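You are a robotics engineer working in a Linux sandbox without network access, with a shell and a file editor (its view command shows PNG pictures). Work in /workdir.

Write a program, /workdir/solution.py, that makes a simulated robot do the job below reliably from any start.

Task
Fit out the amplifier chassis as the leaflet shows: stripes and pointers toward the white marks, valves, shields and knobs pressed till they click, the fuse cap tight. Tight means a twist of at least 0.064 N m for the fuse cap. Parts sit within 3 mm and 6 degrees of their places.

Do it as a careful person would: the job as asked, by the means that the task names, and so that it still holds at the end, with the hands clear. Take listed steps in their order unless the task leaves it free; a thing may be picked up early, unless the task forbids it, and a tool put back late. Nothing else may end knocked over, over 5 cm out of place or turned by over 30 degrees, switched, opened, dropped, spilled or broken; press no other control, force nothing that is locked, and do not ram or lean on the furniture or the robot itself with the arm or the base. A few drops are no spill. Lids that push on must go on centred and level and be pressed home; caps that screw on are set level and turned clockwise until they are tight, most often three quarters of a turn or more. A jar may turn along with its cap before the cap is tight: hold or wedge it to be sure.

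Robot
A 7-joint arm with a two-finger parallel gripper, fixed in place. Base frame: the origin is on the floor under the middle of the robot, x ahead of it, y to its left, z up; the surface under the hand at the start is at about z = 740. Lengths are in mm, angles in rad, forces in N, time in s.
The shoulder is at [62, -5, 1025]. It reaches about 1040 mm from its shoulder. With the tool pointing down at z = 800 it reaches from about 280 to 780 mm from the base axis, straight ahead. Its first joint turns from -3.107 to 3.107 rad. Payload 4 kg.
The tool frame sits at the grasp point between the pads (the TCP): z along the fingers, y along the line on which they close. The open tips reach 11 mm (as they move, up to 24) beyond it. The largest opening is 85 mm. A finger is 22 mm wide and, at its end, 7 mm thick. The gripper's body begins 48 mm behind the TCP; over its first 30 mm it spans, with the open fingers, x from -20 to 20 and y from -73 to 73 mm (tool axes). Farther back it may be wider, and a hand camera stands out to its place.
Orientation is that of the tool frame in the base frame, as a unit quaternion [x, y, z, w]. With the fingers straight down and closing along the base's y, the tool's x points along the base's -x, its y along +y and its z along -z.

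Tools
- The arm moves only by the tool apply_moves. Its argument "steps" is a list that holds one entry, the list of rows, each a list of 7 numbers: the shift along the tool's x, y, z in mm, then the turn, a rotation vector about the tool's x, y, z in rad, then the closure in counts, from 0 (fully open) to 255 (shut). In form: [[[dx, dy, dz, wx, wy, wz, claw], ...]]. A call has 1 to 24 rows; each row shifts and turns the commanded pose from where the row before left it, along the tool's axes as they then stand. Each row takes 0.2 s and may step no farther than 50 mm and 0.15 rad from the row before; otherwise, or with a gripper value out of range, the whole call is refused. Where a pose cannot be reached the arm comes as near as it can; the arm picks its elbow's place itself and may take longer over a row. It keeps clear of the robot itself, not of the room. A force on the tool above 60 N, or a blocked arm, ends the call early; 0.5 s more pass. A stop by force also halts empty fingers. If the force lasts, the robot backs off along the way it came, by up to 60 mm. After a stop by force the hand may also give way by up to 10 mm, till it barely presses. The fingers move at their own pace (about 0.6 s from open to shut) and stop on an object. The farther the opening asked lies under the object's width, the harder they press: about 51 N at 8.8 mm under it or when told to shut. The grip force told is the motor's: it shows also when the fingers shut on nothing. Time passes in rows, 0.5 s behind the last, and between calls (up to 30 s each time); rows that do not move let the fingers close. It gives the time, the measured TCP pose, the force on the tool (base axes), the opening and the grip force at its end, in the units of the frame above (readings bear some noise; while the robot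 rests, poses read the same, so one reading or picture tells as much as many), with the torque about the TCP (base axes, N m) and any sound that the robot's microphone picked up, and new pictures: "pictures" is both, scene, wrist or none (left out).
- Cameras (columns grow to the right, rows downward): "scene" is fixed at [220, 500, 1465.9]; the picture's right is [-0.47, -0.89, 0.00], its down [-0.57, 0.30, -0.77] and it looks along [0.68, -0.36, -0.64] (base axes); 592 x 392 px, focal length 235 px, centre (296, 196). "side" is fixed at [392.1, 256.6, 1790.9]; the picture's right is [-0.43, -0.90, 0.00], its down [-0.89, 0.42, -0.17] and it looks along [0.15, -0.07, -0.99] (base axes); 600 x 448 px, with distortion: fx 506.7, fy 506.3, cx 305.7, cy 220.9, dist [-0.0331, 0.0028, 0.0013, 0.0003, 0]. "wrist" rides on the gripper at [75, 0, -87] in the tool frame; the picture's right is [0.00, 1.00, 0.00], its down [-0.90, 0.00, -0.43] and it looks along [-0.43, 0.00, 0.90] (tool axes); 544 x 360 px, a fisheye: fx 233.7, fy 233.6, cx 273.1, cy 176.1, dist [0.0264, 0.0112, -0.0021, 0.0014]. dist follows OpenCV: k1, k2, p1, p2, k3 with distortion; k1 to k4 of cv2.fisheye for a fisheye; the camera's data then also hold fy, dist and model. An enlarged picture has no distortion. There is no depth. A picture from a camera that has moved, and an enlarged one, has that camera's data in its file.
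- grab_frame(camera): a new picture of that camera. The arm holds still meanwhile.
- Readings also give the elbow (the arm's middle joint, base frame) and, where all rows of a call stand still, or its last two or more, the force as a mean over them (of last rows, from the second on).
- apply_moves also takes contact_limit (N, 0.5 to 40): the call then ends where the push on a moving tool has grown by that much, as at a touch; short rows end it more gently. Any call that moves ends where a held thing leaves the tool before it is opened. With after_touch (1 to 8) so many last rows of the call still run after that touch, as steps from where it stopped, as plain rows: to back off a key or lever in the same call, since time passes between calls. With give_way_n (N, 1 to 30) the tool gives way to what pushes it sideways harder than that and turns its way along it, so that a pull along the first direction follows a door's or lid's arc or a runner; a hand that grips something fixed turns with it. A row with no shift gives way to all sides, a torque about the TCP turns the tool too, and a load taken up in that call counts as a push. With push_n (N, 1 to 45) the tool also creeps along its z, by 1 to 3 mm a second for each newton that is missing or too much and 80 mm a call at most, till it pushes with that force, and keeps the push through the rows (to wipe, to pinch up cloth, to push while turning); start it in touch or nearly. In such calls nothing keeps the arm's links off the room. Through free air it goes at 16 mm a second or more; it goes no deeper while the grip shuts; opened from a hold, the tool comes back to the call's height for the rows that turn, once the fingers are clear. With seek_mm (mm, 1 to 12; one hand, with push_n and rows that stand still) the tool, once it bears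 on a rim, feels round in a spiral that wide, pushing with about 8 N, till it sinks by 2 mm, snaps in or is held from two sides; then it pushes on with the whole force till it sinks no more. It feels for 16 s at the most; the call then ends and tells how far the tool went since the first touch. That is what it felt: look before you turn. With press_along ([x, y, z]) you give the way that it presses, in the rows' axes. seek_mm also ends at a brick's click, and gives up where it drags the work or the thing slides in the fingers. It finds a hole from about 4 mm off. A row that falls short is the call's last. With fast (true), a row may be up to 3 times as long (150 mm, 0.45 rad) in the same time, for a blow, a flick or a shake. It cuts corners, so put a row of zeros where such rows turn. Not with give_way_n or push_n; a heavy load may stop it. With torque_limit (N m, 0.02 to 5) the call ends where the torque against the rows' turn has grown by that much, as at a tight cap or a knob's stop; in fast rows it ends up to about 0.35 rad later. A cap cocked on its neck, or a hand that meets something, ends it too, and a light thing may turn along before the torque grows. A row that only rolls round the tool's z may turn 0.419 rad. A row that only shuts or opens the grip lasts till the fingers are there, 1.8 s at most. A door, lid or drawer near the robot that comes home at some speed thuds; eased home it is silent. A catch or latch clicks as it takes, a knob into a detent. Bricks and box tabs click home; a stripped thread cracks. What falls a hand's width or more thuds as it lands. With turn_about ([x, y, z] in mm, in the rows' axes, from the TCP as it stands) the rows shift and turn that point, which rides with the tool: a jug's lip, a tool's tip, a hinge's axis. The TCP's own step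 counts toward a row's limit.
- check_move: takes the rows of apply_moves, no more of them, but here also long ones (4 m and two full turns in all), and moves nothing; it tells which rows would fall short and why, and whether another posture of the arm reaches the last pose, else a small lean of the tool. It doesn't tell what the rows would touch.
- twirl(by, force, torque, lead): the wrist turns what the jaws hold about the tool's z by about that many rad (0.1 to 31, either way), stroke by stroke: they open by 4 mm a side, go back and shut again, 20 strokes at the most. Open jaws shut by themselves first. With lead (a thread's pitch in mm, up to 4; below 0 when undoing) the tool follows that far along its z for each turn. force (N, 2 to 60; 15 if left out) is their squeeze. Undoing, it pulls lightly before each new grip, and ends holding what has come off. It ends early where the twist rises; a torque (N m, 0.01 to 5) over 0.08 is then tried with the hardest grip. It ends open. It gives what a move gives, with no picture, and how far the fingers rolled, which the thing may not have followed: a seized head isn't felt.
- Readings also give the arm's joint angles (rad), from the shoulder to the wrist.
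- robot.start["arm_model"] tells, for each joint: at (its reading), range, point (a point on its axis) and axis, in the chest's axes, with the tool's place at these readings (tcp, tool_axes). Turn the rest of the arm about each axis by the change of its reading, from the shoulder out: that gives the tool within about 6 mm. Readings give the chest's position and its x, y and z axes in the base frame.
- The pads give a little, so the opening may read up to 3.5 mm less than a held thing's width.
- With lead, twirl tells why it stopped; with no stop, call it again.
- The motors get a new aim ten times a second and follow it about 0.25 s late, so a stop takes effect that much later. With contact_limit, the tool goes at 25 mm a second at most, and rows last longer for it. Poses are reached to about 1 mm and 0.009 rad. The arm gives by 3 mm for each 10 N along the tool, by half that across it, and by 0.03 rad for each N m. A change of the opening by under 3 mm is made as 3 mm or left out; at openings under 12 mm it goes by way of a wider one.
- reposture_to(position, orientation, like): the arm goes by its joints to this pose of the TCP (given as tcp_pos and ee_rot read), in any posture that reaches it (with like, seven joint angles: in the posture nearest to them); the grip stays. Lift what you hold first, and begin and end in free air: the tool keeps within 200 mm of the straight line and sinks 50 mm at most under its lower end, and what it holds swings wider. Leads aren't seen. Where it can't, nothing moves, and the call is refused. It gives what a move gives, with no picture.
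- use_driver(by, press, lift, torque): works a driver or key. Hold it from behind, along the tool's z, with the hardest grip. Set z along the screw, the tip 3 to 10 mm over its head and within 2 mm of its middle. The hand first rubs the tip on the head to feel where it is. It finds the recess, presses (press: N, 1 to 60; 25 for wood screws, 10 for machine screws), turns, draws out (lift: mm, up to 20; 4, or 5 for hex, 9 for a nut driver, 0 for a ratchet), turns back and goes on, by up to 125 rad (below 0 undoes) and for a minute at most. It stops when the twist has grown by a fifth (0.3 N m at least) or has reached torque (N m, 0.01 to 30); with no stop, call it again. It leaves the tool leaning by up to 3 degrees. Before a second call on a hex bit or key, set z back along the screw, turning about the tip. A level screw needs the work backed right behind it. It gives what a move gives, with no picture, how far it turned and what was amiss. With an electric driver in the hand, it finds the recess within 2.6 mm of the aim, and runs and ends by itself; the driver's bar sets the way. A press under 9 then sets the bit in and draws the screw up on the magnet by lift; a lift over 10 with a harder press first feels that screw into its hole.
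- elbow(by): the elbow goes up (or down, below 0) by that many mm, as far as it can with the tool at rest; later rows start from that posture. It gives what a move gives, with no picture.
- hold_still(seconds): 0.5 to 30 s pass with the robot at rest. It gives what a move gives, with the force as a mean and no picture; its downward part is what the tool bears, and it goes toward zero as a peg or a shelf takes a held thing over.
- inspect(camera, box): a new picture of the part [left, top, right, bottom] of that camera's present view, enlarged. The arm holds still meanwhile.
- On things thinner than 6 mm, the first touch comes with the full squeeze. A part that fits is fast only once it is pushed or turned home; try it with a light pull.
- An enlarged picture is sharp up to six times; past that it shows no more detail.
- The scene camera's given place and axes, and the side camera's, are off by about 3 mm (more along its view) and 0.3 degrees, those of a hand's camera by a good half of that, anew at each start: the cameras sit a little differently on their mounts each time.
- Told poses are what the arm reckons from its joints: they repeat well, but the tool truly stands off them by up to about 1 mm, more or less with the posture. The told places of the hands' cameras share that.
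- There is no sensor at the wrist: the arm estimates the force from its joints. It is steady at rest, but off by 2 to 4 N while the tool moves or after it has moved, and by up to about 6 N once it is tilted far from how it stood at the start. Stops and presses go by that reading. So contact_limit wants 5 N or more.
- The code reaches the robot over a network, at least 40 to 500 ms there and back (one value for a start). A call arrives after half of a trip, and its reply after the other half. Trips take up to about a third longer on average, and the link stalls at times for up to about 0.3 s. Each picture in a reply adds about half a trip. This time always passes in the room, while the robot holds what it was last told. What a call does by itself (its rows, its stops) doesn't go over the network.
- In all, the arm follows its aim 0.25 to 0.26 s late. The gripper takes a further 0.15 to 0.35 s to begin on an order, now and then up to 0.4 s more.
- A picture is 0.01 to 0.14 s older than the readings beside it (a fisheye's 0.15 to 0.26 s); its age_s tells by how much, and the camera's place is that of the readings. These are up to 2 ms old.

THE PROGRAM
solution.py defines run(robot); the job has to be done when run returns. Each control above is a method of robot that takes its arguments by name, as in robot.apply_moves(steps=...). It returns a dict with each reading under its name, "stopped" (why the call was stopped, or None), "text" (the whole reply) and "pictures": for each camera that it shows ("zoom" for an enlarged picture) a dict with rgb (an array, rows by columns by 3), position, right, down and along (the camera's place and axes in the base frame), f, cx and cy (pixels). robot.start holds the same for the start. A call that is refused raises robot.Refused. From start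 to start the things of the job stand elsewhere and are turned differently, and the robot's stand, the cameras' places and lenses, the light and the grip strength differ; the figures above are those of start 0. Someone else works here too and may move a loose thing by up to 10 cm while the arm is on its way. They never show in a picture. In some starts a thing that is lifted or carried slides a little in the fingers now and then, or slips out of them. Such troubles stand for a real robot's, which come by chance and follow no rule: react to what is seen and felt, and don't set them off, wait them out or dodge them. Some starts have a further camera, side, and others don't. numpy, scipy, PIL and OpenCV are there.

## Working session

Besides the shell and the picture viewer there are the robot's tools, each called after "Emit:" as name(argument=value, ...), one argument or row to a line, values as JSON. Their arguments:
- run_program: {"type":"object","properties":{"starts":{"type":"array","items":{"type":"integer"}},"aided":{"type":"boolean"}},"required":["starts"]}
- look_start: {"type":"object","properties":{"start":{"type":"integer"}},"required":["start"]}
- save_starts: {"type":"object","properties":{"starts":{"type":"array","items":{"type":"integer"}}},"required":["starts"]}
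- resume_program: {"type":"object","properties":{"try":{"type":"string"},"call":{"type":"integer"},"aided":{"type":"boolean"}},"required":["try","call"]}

Start 0 reads:
time_s: 0.0
tcp_pos: [540.7, -57.3, 1013.8]
ee_rot: [0.0, 1.0, 0.0, 0.001]
ft_force: [-0.1, 0.0, 0.1]
ft_torque: [0.0, -0.01, -0.04]
gripper_width: 85.1
grasp_force: 0.0
joint angles: [0.347, 0.508, 0.766, 1.41, -0.353, 1.361, -2.716]
elbow: [258.0, 63.9, 1390.2]
chest position: [0.0, -0.0, 1024.6]
chest axes: [[1.0, -0.0002, 0.0], [0.0002, 1.0, 0.0], [0.0, 0.0, 1.0]]
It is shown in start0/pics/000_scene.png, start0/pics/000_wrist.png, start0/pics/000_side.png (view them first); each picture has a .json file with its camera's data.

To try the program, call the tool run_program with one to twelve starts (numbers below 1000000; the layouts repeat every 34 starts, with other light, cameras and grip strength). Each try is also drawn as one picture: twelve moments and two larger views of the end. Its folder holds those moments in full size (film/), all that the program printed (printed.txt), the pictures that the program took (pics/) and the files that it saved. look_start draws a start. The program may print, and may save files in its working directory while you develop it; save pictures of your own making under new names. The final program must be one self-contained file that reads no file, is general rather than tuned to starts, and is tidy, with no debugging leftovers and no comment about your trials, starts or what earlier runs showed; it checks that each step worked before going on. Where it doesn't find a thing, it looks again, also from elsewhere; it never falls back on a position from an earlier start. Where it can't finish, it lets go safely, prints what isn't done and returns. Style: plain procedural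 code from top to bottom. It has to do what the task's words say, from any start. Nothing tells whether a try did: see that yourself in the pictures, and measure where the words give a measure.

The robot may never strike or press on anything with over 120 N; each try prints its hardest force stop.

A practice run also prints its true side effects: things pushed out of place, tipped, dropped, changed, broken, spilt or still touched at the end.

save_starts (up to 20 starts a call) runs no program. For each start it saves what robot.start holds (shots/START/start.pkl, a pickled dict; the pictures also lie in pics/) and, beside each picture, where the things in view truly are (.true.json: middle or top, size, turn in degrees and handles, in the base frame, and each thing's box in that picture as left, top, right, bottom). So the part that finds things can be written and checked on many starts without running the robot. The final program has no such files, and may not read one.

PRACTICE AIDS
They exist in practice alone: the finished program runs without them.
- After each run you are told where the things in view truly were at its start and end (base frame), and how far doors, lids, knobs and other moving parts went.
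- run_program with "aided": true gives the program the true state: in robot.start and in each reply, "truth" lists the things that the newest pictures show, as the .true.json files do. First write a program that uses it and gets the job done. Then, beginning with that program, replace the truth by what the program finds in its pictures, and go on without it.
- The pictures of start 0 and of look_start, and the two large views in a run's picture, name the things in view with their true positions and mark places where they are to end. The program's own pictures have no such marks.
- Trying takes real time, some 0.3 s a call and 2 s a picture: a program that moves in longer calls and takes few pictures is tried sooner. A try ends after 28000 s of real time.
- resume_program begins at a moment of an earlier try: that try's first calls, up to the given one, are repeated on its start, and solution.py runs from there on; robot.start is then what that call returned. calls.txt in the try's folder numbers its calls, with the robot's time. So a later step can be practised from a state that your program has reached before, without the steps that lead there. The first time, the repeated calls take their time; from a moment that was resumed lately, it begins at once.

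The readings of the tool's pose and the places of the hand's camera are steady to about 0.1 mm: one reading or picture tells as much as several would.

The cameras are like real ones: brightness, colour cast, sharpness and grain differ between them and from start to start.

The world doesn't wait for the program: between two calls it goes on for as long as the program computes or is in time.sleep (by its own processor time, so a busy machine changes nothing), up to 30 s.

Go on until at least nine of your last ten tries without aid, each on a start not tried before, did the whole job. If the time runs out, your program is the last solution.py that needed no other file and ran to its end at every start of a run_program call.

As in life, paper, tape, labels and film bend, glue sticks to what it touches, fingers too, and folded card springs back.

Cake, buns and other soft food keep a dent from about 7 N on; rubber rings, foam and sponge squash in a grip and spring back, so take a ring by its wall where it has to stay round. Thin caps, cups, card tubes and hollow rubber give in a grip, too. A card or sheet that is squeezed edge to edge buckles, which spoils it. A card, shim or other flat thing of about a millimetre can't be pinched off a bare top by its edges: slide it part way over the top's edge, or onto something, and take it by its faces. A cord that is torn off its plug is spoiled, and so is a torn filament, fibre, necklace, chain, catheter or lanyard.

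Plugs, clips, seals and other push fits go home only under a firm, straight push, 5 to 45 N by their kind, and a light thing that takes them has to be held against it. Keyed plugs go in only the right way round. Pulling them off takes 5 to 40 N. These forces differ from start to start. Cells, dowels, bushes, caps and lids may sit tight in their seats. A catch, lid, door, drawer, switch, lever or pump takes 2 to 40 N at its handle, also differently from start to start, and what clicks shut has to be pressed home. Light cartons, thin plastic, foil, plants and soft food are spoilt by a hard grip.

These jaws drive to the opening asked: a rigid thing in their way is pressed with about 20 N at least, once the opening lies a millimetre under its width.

```bash
cd /workdir; ls -laR . | head -50; nproc; free -g; python3 -c "import cv2, scipy, numpy; print(cv2.__version__, scipy.__version__, numpy.__version__)"; for f in start0/pics/*.json; do echo $f; cat $f; echo; done
```

```text
.:
total 16
drwxr-xr-x  4 agent agent 4096 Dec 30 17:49 .
drwxr-xr-x 22 root  root  4096 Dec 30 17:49 ..
drwxr-xr-x  2 agent agent 4096 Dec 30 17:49 pics
drwxr-xr-x  3 agent agent 4096 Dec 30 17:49 start0

./pics:
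total 8
drwxr-xr-x 2 agent agent 4096 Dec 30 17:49 .
drwxr-xr-x 4 agent agent 4096 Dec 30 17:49 ..

./start0:
total 12
drwxr-xr-x 3 agent agent 4096 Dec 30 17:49 .
drwxr-xr-x 4 agent agent 4096 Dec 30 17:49 ..
drwxr-xr-x 2 agent agent 4096 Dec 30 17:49 pics

./start0/pics:
total 1004
drwxr-xr-x 2 agent agent   4096 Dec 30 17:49 .
drwxr-xr-x 3 agent agent   4096 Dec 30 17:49 ..
-rw-r--r-- 1 agent agent    197 Jan  1  1970 000_scene.json
-rw-r--r-- 1 agent agent 384172 Jan  1  1970 000_scene.png
-rw-r--r-- 1 agent agent    275 Jan  1  1970 000_side.json
-rw-r--r-- 1 agent agent 355155 Jan  1  1970 000_side.png
-rw-r--r-- 1 agent agent    271 Jan  1  1970 000_wrist.json
-rw-r--r-- 1 agent agent 265358 Jan  1  1970 000_wrist.png
2
               total        used        free      shared  buff/cache   available
Mem:               3           0           3           0           0           3
Swap:              0           0           0
4.12.0 1.16.1 2.3.5
start0/pics/000_scene.json
{"position": [220.0, 500.0, 1465.9], "right": [-0.4653, -0.8852, 0.0], "down": [-0.5664, 0.2977, -0.7685], "along": [0.6803, -0.3576, -0.6398], "f": 235.3, "cx": 296.0, "cy": 196.0, "age_s": 0.025}
start0/pics/000_side.json
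{"position": [392.1, 256.6, 1790.9], "right": [-0.4292, -0.9032, 0.0], "down": [-0.8905, 0.4231, -0.1675], "along": [0.1513, -0.0719, -0.9859], "f": 506.7, "cx": 305.7, "cy": 220.9, "fy": 506.3, "dist": [-0.0331, 0.0028, 0.0013, 0.0003, 0], "model": "radial", "age_s": 0.028}
start0/pics/000_wrist.json
{"position": [465.3, -57.2, 1100.7], "right": [0.0012, 1.0, -0.0017], "down": [0.9016, -0.0004, 0.4325], "along": [0.4325, -0.0021, -0.9016], "f": 233.7, "cx": 273.1, "cy": 176.1, "fy": 233.6, "dist": [0.0264, 0.0112, -0.0021, 0.0014], "model": "fisheye", "age_s": 0.234}
```

View /workdir/start0/pics/000_scene.png

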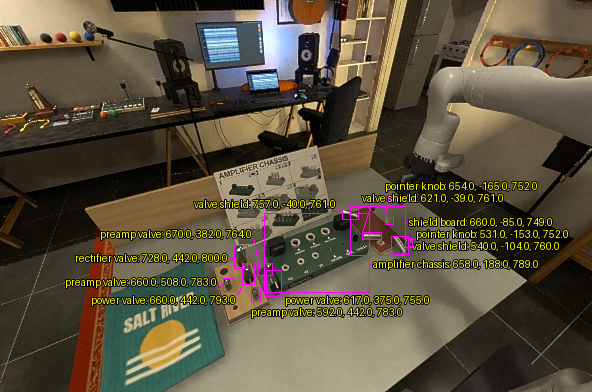

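View /workdir/start0/pics/000_wrist.png

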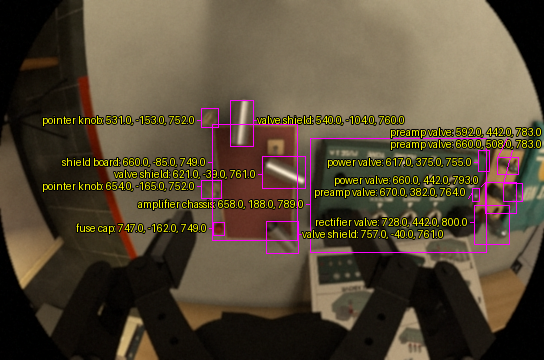

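View /workdir/start0/pics/000_side.png

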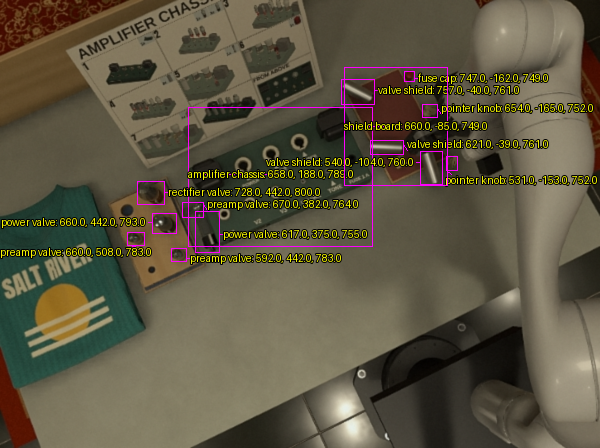

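Emit:
save_starts(
  starts=[0,1,2,3,4,5,6,7,8,9,10,11,12,13,14,15,16,17,18,19],
)

```text
shots/0: start.pkl, pics/000_scene.true.json, pics/000_wrist.true.json, pics/000_side.true.json
shots/1: start.pkl, pics/000_scene.true.json, pics/000_wrist.true.json, pics/000_side.true.json
shots/2: start.pkl, pics/000_scene.true.json, pics/000_wrist.true.json, pics/000_side.true.json
shots/3: start.pkl, pics/000_scene.true.json, pics/000_wrist.true.json, pics/000_side.true.json
shots/4: start.pkl, pics/000_scene.true.json, pics/000_wrist.true.json, pics/000_side.true.json
shots/5: start.pkl, pics/000_scene.true.json, pics/000_wrist.true.json, pics/000_side.true.json
shots/6: start.pkl, pics/000_scene.true.json, pics/000_wrist.true.json, pics/000_side.true.json
shots/7: start.pkl, pics/000_scene.true.json, pics/000_wrist.true.json, pics/000_side.true.json
shots/8: start.pkl, pics/000_scene.true.json, pics/000_wrist.true.json, pics/000_side.true.json
shots/9: start.pkl, pics/000_scene.true.json, pics/000_wrist.true.json, pics/000_side.true.json
shots/10: start.pkl, pics/000_scene.true.json, pics/000_wrist.true.json, pics/000_side.true.json
shots/11: start.pkl, pics/000_scene.true.json, pics/000_wrist.true.json, pics/000_side.true.json
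shots/12: start.pkl, pics/000_scene.true.json, pics/000_wrist.true.json, pics/000_side.true.json
shots/13: start.pkl, pics/000_scene.true.json, pics/000_wrist.true.json, pics/000_side.true.json
shots/14: start.pkl, pics/000_scene.true.json, pics/000_wrist.true.json, pics/000_side.true.json
shots/15: start.pkl, pics/000_scene.true.json, pics/000_wrist.true.json, pics/000_side.true.json
shots/16: start.pkl, pics/000_scene.true.json, pics/000_wrist.true.json, pics/000_side.true.json
shots/17: start.pkl, pics/000_scene.true.json, pics/000_wrist.true.json, pics/000_side.true.json
shots/18: start.pkl, pics/000_scene.true.json, pics/000_wrist.true.json, pics/000_side.true.json
shots/19: start.pkl, pics/000_scene.true.json, pics/000_wrist.true.json, pics/000_side.true.json
```

Emit:
look_start(
  start=1,
)

```text
time_s: 0.0
tcp_pos: [293.0, 354.2, 1095.6]
ee_rot: [0.0, 1.0, 0.0, 0.0]
ft_force: [0.1, 0.1, 0.0]
ft_torque: [-0.02, 0.01, 0.03]
gripper_width: 85.2
grasp_force: 0.0
joint angles: [1.019, 0.265, 0.047, 1.388, -0.014, 1.489, 2.169]
elbow: [122.1, 91.0, 1431.0]
chest position: [-0.1, 0.0, 1024.8]
chest axes: [[1.0, 0.0, 0.0], [0.0, 1.0, 0.0], [0.0, 0.0, 1.0]]
pictures: runs/002_start1/pics/000_scene.png, runs/002_start1/pics/000_wrist.png, runs/002_start1/pics/000_side.png
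```

```bash
cd /workdir; ls shots/0 shots/0/pics; cat shots/0/pics/000_side.true.json; echo; python3 -c "
import pickle
d=pickle.load(open('shots/0/start.pkl','rb'))
for k,v in d.items():
    if k=='pictures':
        for c,p in v.items(): print(c,{a:(b if a!='rgb' else b.shape) for a,b in p.items()})
    else: print(k,v)
"
```

```text
shots/0:
pics
start.pkl

shots/0/pics:
000_scene.json
000_scene.png
000_scene.true.json
000_side.json
000_side.png
000_side.true.json
000_wrist.json
000_wrist.png
000_wrist.true.json
{"time_s": 0.0, "things": [{"name": "amplifier chassis", "centre": [658.0, 188.0, 789.0], "size": [340.0, 170.0, 98.0], "yaw": -92.0, "tilt": 0, "foot_top_z": [740.0, 838.0], "box": [188, 107, 372, 246]}, {"name": "power valve", "centre": [660.0, 442.0, 793.0], "size": [32.0, 32.0, 88.0], "yaw": -90.0, "tilt": 0, "foot_top_z": [749.0, 837.0], "box": [152, 213, 176, 233]}, {"name": "power valve", "centre": [617.0, 375.0, 755.0], "size": [32.0, 32.0, 88.0], "yaw": -94.0, "tilt": 91, "foot_top_z": [735.0, 776.0], "box": [195, 211, 219, 252]}, {"name": "rectifier valve", "centre": [728.0, 442.0, 800.0], "size": [39.0, 37.0, 103.0], "yaw": -90.0, "tilt": 0, "foot_top_z": [749.0, 852.0], "box": [137, 181, 164, 204]}, {"name": "preamp valve", "centre": [660.0, 508.0, 783.0], "size": [21.0, 21.0, 61.0], "yaw": -90.0, "tilt": 0, "foot_top_z": [753.0, 814.0], "box": [127, 232, 144, 245]}, {"name": "valve shield", "centre": [621.0, -39.0, 761.0], "size": [27.0, 27.0, 65.0], "yaw": 109.0, "tilt": 90, "foot_top_z": [748.0, 775.0], "box": [370, 140, 403, 154]}, {"name": "preamp valve", "centre": [670.0, 382.0, 764.0], "size": [21.0, 21.0, 61.0], "yaw": -110.0, "tilt": 48, "foot_top_z": [735.0, 793.0], "box": [182, 202, 203, 217]}, {"name": "valve shield", "centre": [540.0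, -104.0, 760.0], "size": [27.0, 27.0, 65.0], "yaw": 180.0, "tilt": 78, "foot_top_z": [740.0, 780.0], "box": [420, 151, 442, 184]}, {"name": "preamp valve", "centre": [592.0, 442.0, 783.0], "size": [21.0, 21.0, 61.0], "yaw": -90.0, "tilt": 0, "foot_top_z": [753.0, 814.0], "box": [171, 248, 186, 261]}, {"name": "valve shield", "centre": [757.0, -40.0, 761.0], "size": [27.0, 27.0, 65.0], "yaw": 18.0, "tilt": 90, "foot_top_z": [748.0, 775.0], "box": [341, 79, 374, 104]}, {"name": "pointer knob", "centre": [531.0, -153.0, 752.0], "size": [19.0, 31.0, 20.0], "yaw": -123.0, "tilt": 24, "foot_top_z": [736.0, 768.0], "box": [446, 156, 457, 170]}, {"name": "pointer knob", "centre": [654.0, -165.0, 752.0], "size": [19.0, 31.0, 20.0], "yaw": -23.0, "tilt": 35, "foot_top_z": [734.0, 771.0], "box": [422, 104, 437, 117]}, {"name": "fuse cap", "centre": [747.0, -162.0, 749.0], "size": [19.0, 19.0, 18.0], "yaw": 66.0, "tilt": 0, "foot_top_z": [740.0, 758.0], "box": [404, 71, 414, 81]}, {"name": "shield board", "centre": [660.0, -85.0, 749.0], "size": [135.0, 230.0, 18.0], "yaw": -90.0, "tilt": 0, "foot_top_z": [740.0, 758.0], "box": [344, 67, 447, 185]}]}
stopped None
text time_s: 0.0
tcp_pos: [540.7, -57.3, 1013.8]
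ee_rot: [0.0, 1.0, 0.0, 0.001]
ft_force: [-0.1, 0.0, 0.1]
ft_torque: [0.0, -0.01, -0.04]
gripper_width: 85.1
grasp_force: 0.0
joint angles: [0.347, 0.508, 0.766, 1.41, -0.353, 1.361, -2.716]
elbow: [258.0, 63.9, 1390.2]
chest position: [0.0, -0.0, 1024.6]
chest axes: [[1.0, -0.0002, 0.0], [0.0002, 1.0, 0.0], [0.0, 0.0, 1.0]]
time_s 0.0
tcp_pos [540.7, -57.3, 1013.8]
ee_rot [0.0, 1.0, 0.0, 0.001]
ft_force [-0.1, 0.0, 0.1]
ft_torque [0.0, -0.01, -0.04]
gripper_width 85.1
grasp_force 0.0
joint angles [0.347, 0.508, 0.766, 1.41, -0.353, 1.361, -2.716]
elbow [258.0, 63.9, 1390.2]
chest position [0.0, -0.0, 1024.6]
chest axes [[1.0, -0.0002, 0.0], [0.0002, 1.0, 0.0], [0.0, 0.0, 1.0]]
scene {'position': array([ 220. ,  500. , 1465.9]), 'right': array([-0.4653, -0.8852,  0.    ]), 'down': array([-0.5664,  0.2977, -0.7685]), 'along': array([ 0.6803, -0.3576, -0.6398]), 'f': 235.3, 'cx': 296.0, 'cy': 196.0, 'age_s': 0.025, 'rgb': (392, 592, 3)}
wrist {'position': array([ 465.3,  -57.2, 1100.7]), 'right': array([ 0.0012,  1.    , -0.0017]), 'down': array([ 9.016e-01, -4.000e-04,  4.325e-01]), 'along': array([ 0.4325, -0.0021, -0.9016]), 'f': 233.7, 'cx': 273.1, 'cy': 176.1, 'fy': 233.6, 'dist': array([ 0.0264,  0.0112, -0.0021,  0.0014]), 'model': 'fisheye', 'age_s': 0.234, 'rgb': (360, 544, 3)}
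side {'position': array([ 392.1,  256.6, 1790.9]), 'right': array([-0.4292, -0.9032,  0.    ]), 'down': array([-0.8905,  0.4231, -0.1675]), 'along': array([ 0.1513, -0.0719, -0.9859]), 'f': 506.7, 'cx': 305.7, 'cy': 220.9, 'fy': 506.3, 'dist': array([-0.0331,  0.0028,  0.0013,  0.0003,  0.    ]), 'model': 'radial', 'age_s': 0.028, 'rgb': (448, 600, 3)}
arm_model {'at': [0.34819, 0.50737, 0.76637, 1.41092, -0.35186, 1.36153, -2.71521], 'range': [[-3.05433, 3.05433], [-2.19911, 2.19911], [-3.05433, 3.05433], [0.03491, 2.53073], [-3.05433, 3.05433], [-2.04204, 2.04204], [-3.05433, 3.05433]], 'point': [[60.0, 0.0, -128.4], [61.8, -5.1, 0.0], [160.1, 23.8, 183.9], [258.3, 64.3, 365.6], [446.0, -14.5, 320.4], [540.4, -57.3, 298.6], [540.7, -57.2, 131.1]], 'axis': [[0.0, 0.0, 1.0], [-0.3411, 0.94, 0.0], [-0.4567, -0.1657, -0.874], [0.3241, 0.884, -0.337], [-0.8906, 0.4052, 0.2064], [0.4142, 0.9102, 0.0002], [-0.0013, 0.0004, 1.0]], 'slides': [False, False, False, False, False, False, False], 'tcp': [540.9, -57.2, -10.9], 'tool_axes': [[-1.0, 0.0006, -0.0013], [0.0006, 1.0, -0.0004], [0.0013, -0.0004, -1.0]]}
```

Emit:
save_starts(
  starts=[20,21,22,23,24,25,26,27,28,29,30,31,32,33],
)

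```text
shots/20: start.pkl, pics/000_scene.true.json, pics/000_wrist.true.json, pics/000_side.true.json
shots/21: start.pkl, pics/000_scene.true.json, pics/000_wrist.true.json, pics/000_side.true.json
shots/22: start.pkl, pics/000_scene.true.json, pics/000_wrist.true.json, pics/000_side.true.json
shots/23: start.pkl, pics/000_scene.true.json, pics/000_wrist.true.json, pics/000_side.true.json
shots/24: start.pkl, pics/000_scene.true.json, pics/000_wrist.true.json, pics/000_side.true.json
shots/25: start.pkl, pics/000_scene.true.json, pics/000_wrist.true.json, pics/000_side.true.json
shots/26: start.pkl, pics/000_scene.true.json, pics/000_wrist.true.json, pics/000_side.true.json
shots/27: start.pkl, pics/000_scene.true.json, pics/000_wrist.true.json, pics/000_side.true.json
shots/28: start.pkl, pics/000_scene.true.json, pics/000_wrist.true.json, pics/000_side.true.json
shots/29: start.pkl, pics/000_scene.true.json, pics/000_wrist.true.json, pics/000_side.true.json
shots/30: start.pkl, pics/000_scene.true.json, pics/000_wrist.true.json, pics/000_side.true.json
shots/31: start.pkl, pics/000_scene.true.json, pics/000_wrist.true.json, pics/000_side.true.json
shots/32: start.pkl, pics/000_scene.true.json, pics/000_wrist.true.json, pics/000_side.true.json
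shots/33: start.pkl, pics/000_scene.true.json, pics/000_wrist.true.json, pics/000_side.true.json
```

```bash
cd /workdir; python3 -c "
import json,pickle
for s in range(34):
    th={}
    for c in ['scene','side','wrist']:
        try: t=json.load(open(f'shots/{s}/pics/000_{c}.true.json'))['things']
        except: continue
        for x in t: th[(x['name'],tuple(x['centre']))]=x
    d=pickle.load(open(f'shots/{s}/start.pkl','rb'))
    print('==',s,d['tcp_pos'],list(d['pictures']), d['pictures']['scene']['position'], d['pictures']['scene']['f'])
    if s<8:
      for k in sorted(th): x=th[k]; print('   ',x['name'],x['centre'],x['size'],x['yaw'],x['tilt'],x['foot_top_z'],{a:b for a,b in x.items() if a not in('name','centre','size','yaw','tilt','foot_top_z','box')})
"
```

```text
== 0 [540.7, -57.3, 1013.8] ['scene', 'wrist', 'side'] [ 220.   500.  1465.9] 235.3
    amplifier chassis [658.0, 188.0, 789.0] [340.0, 170.0, 98.0] -92.0 0 [740.0, 838.0] {}
    fuse cap [747.0, -162.0, 749.0] [19.0, 19.0, 18.0] 66.0 0 [740.0, 758.0] {}
    pointer knob [531.0, -153.0, 752.0] [19.0, 31.0, 20.0] -123.0 24 [736.0, 768.0] {}
    pointer knob [654.0, -165.0, 752.0] [19.0, 31.0, 20.0] -23.0 35 [734.0, 771.0] {}
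    power valve [617.0, 375.0, 755.0] [32.0, 32.0, 88.0] -94.0 91 [735.0, 776.0] {}
    power valve [660.0, 442.0, 793.0] [32.0, 32.0, 88.0] -90.0 0 [749.0, 837.0] {}
    preamp valve [592.0, 442.0, 783.0] [21.0, 21.0, 61.0] -90.0 0 [753.0, 814.0] {}
    preamp valve [660.0, 508.0, 783.0] [21.0, 21.0, 61.0] -90.0 0 [753.0, 814.0] {}
    preamp valve [670.0, 382.0, 764.0] [21.0, 21.0, 61.0] -110.0 48 [735.0, 793.0] {}
    rectifier valve [728.0, 442.0, 800.0] [39.0, 37.0, 103.0] -90.0 0 [749.0, 852.0] {}
    shield board [660.0, -85.0, 749.0] [135.0, 230.0, 18.0] -90.0 0 [740.0, 758.0] {}
    valve shield [540.0, -104.0, 760.0] [27.0, 27.0, 65.0] 180.0 78 [740.0, 780.0] {}
    valve shield [621.0, -39.0, 761.0] [27.0, 27.0, 65.0] 109.0 90 [748.0, 775.0] {}
    valve shield [757.0, -40.0, 761.0] [27.0, 27.0, 65.0] 18.0 90 [748.0, 775.0] {}
== 1 [293.0, 354.2, 1095.6] ['scene', 'wrist', 'side'] [ 400.  650. 1470.] 277.4
    amplifier chassis [551.0, 190.0, 789.0] [340.0, 170.0, 98.0] 139.0 0 [740.0, 838.0] {}
    cartridge fuse [530.0, -52.0, 764.0] [6.0, 6.0, 32.0] -90.0 0 [748.0, 780.0] {}
    fuse cap [463.0, -48.0, 749.0] [19.0, 19.0, 18.0] 90.0 88 [735.0, 763.0] {}
    pointer knob [523.0, -118.0, 758.0] [19.0, 31.0, 20.0] 103.0 0 [748.0, 768.0] {}
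    pointer knob [602.0, -165.0, 753.0] [19.0, 31.0, 20.0] -78.0 27 [736.0, 769.0] {}
    power valve [652.0, 348.0, 755.0] [32.0, 32.0, 88.0] 178.0 92 [734.0, 776.0] {}
    power valve [678.0, 508.0, 793.0] [32.0, 32.0, 88.0] -90.0 0 [749.0, 837.0] {}
    preamp valve [532.0, 373.0, 751.0] [21.0, 21.0, 61.0] -93.0 90 [736.0, 765.0] {}
    preamp valve [542.0, 508.0, 783.0] [21.0, 21.0, 61.0] -90.0 0 [753.0, 814.0] {}
    preamp valve [610.0, 508.0, 783.0] [21.0, 21.0, 61.0] -90.0 0 [753.0, 814.0] {}
    rectifier valve [678.0, 442.0, 800.0] [39.0, 37.0, 103.0] -90.0 0 [749.0, 852.0] {}
    valve shield [667.0, -72.0, 761.0] [27.0, 27.0, 65.0] 66.0 90 [748.0, 775.0] {}
    valve shield [676.0, -142.0, 761.0] [27.0, 27.0, 65.0] -91.0 90 [748.0, 775.0] {}
    valve shield [750.0, 7.0, 753.0] [27.0, 27.0, 65.0] 51.0 90 [735.0, 772.0] {}
== 2 [323.7, -326.6, 1053.8] ['scene', 'wrist', 'side'] [ 400. -500. 1310.] 198.4
    amplifier chassis [499.0, -435.0, 789.0] [340.0, 170.0, 98.0] -135.0 0 [740.0, 838.0] {}
    cartridge fuse [267.0, -553.0, 764.0] [6.0, 6.0, 32.0] -135.0 0 [748.0, 780.0] {}
    fuse cap [354.0, -762.0, 749.0] [19.0, 19.0, 18.0] -137.0 88 [735.0, 763.0] {}
    pointer knob [185.0, -609.0, 758.0] [19.0, 31.0, 20.0] -58.0 0 [748.0, 768.0] {}
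    pointer knob [296.0, -493.0, 748.0] [19.0, 31.0, 20.0] 39.0 102 [737.0, 760.0] {}
    power valve [673.0, -260.0, 793.0] [32.0, 32.0, 88.0] -135.0 0 [749.0, 837.0] {}
    power valve [768.0, -261.0, 793.0] [32.0, 32.0, 88.0] -135.0 0 [749.0, 837.0] {}
    preamp valve [602.0, -283.0, 750.0] [21.0, 21.0, 61.0] -135.0 90 [737.0, 763.0] {}
    preamp valve [672.0, -165.0, 783.0] [21.0, 21.0, 61.0] -135.0 0 [753.0, 814.0] {}
    preamp valve [720.0, -213.0, 783.0] [21.0, 21.0, 61.0] -135.0 0 [753.0, 814.0] {}
    rectifier valve [721.0, -308.0, 800.0] [39.0, 37.0, 103.0] -135.0 0 [749.0, 852.0] {}
    shield board [301.0, -633.0, 749.0] [135.0, 230.0, 18.0] -135.0 0 [740.0, 758.0] {}
    valve shield [66.0, -554.0, 754.0] [27.0, 27.0, 65.0] -1.0 90 [735.0, 772.0] {}
    valve shield [295.0, -578.0, 761.0] [27.0, 27.0, 65.0] 39.0 90 [748.0, 775.0] {}
    valve shield [354.0, -591.0, 761.0] [27.0, 27.0, 65.0] 45.0 104 [739.0, 783.0] {}
== 3 [476.3, -103.6, 1089.8] ['scene', 'wrist', 'side'] [ 400.  -650.  1318.7] 250.4
    amplifier chassis [640.0, 55.0, 789.0] [340.0, 170.0, 98.0] 90.0 0 [740.0, 838.0] {}
    amplifier leaflet [380.0, 94.0, 873.0] [420.0, 193.0, 265.0] 90.0 0 [740.0, 1005.0] {}
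    fuse cap [772.0, 341.0, 749.0] [19.0, 19.0, 18.0] 93.0 90 [738.0, 760.0] {}
    pointer knob [529.0, 375.0, 758.0] [19.0, 31.0, 20.0] -125.0 0 [748.0, 768.0] {}
    pointer knob [578.0, 398.0, 758.0] [19.0, 31.0, 20.0] 168.0 0 [748.0, 768.0] {}
    power valve [572.0, -258.0, 793.0] [32.0, 32.0, 88.0] 90.0 0 [749.0, 837.0] {}
    power valve [640.0, -192.0, 793.0] [32.0, 32.0, 88.0] 90.0 0 [749.0, 837.0] {}
    preamp valve [592.0, -134.0, 750.0] [21.0, 21.0, 61.0] 69.0 90 [737.0, 763.0] {}
    preamp valve [708.0, -258.0, 783.0] [21.0, 21.0, 61.0] 90.0 0 [753.0, 814.0] {}
    preamp valve [708.0, -192.0, 783.0] [21.0, 21.0, 61.0] 90.0 0 [753.0, 814.0] {}
    rectifier valve [572.0, -192.0, 800.0] [39.0, 37.0, 103.0] 90.0 0 [749.0, 852.0] {}
    valve rack [640.0, -225.0, 750.0] [135.0, 210.0, 20.0] 90.0 0 [740.0, 760.0] {}
    valve shield [630.0, 396.0, 761.0] [27.0, 27.0, 65.0] 82.0 90 [748.0, 775.0] {}
    valve shield [674.0, 344.0, 761.0] [27.0, 27.0, 65.0] 163.0 90 [748.0, 775.0] {}
    valve shield [770.0, 474.0, 754.0] [27.0, 27.0, 65.0] -125.0 90 [735.0, 773.0] {}
== 4 [430.5, -160.9, 1073.9] ['scene', 'wrist', 'side'] [  50.   500.  1478.7] 244.8
    amplifier chassis [552.0, 205.0, 789.0] [340.0, 170.0, 98.0] 5.0 0 [740.0, 838.0] {}
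    fuse cap [634.0, -35.0, 757.0] [19.0, 19.0, 18.0] -139.0 0 [748.0, 766.0] {}
    pointer knob [497.0, -123.0, 748.0] [19.0, 31.0, 20.0] -111.0 102 [737.0, 760.0] {}
    pointer knob [623.0, -99.0, 758.0] [19.0, 31.0, 20.0] 47.0 0 [748.0, 768.0] {}
    power valve [543.0, 390.0, 755.0] [32.0, 32.0, 88.0] 65.0 92 [734.0, 776.0] {}
    power valve [678.0, 558.0, 793.0] [32.0, 32.0, 88.0] -90.0 0 [749.0, 837.0] {}
    preamp valve [542.0, 492.0, 783.0] [21.0, 21.0, 61.0] -90.0 0 [753.0, 814.0] {}
    preamp valve [542.0, 558.0, 783.0] [21.0, 21.0, 61.0] -90.0 0 [753.0, 814.0] {}
    preamp valve [618.0, 422.0, 750.0] [21.0, 21.0, 61.0] -153.0 90 [737.0, 763.0] {}
    rectifier valve [677.0, 406.0, 758.0] [39.0, 37.0, 103.0] 151.0 87 [729.0, 787.0] {}
    shield board [601.0, -45.0, 749.0] [135.0, 230.0, 18.0] -103.0 0 [740.0, 758.0] {}
    valve shield [560.0, -12.0, 761.0] [27.0, 27.0, 65.0] 18.0 90 [748.0, 775.0] {}
    valve shield [656.0, 80.0, 754.0] [27.0, 27.0, 65.0] 129.0 90 [736.0, 772.0] {}
    valve shield [702.0, -102.0, 761.0] [27.0, 27.0, 65.0] -4.0 90 [748.0, 775.0] {}
== 5 [453.9, -298.4, 1048.6] ['scene', 'wrist', 'side'] [ 220.   500.  1318.7] 198.4
    amplifier chassis [702.0, 37.0, 789.0] [340.0, 170.0, 98.0] 168.0 0 [740.0, 838.0] {}
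    amplifier leaflet [391.0, 6.0, 873.0] [420.0, 193.0, 265.0] 93.0 0 [740.0, 1005.0] {}
    fuse cap [719.0, 426.0, 749.0] [19.0, 19.0, 18.0] 96.0 87 [739.0, 759.0] {}
    pointer knob [507.0, 282.0, 748.0] [19.0, 31.0, 20.0] -115.0 108 [736.0, 760.0] {}
    pointer knob [675.0, 391.0, 758.0] [19.0, 31.0, 20.0] 47.0 0 [748.0, 768.0] {}
    power valve [572.0, -258.0, 793.0] [32.0, 32.0, 88.0] 90.0 0 [749.0, 837.0] {}
    power valve [654.0, -135.0, 755.0] [32.0, 32.0, 88.0] -66.0 92 [734.0, 776.0] {}
    preamp valve [580.0, -122.0, 750.0] [21.0, 21.0, 61.0] 45.0 90 [737.0, 763.0] {}
    preamp valve [708.0, -258.0, 783.0] [21.0, 21.0, 61.0] 90.0 0 [753.0, 814.0] {}
    preamp valve [708.0, -192.0, 783.0] [21.0, 21.0, 61.0] 90.0 0 [753.0, 814.0] {}
    rectifier valve [572.0, -192.0, 800.0] [39.0, 37.0, 103.0] 90.0 0 [749.0, 852.0] {}Traceback (most recent call last):
  File "<string>", line 12, in <module>
    for k in sorted(th): x=th[k]; print('   ',x['name'],x['centre'],x['size'],x['yaw'],x['tilt'],x['foot_top_z'],{a:b for a,b in x.items() if a not in('name','centre','size','yaw','tilt','foot_top_z','box')})
                                                                    ~^^^^^^^^
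KeyError: 'size'
```

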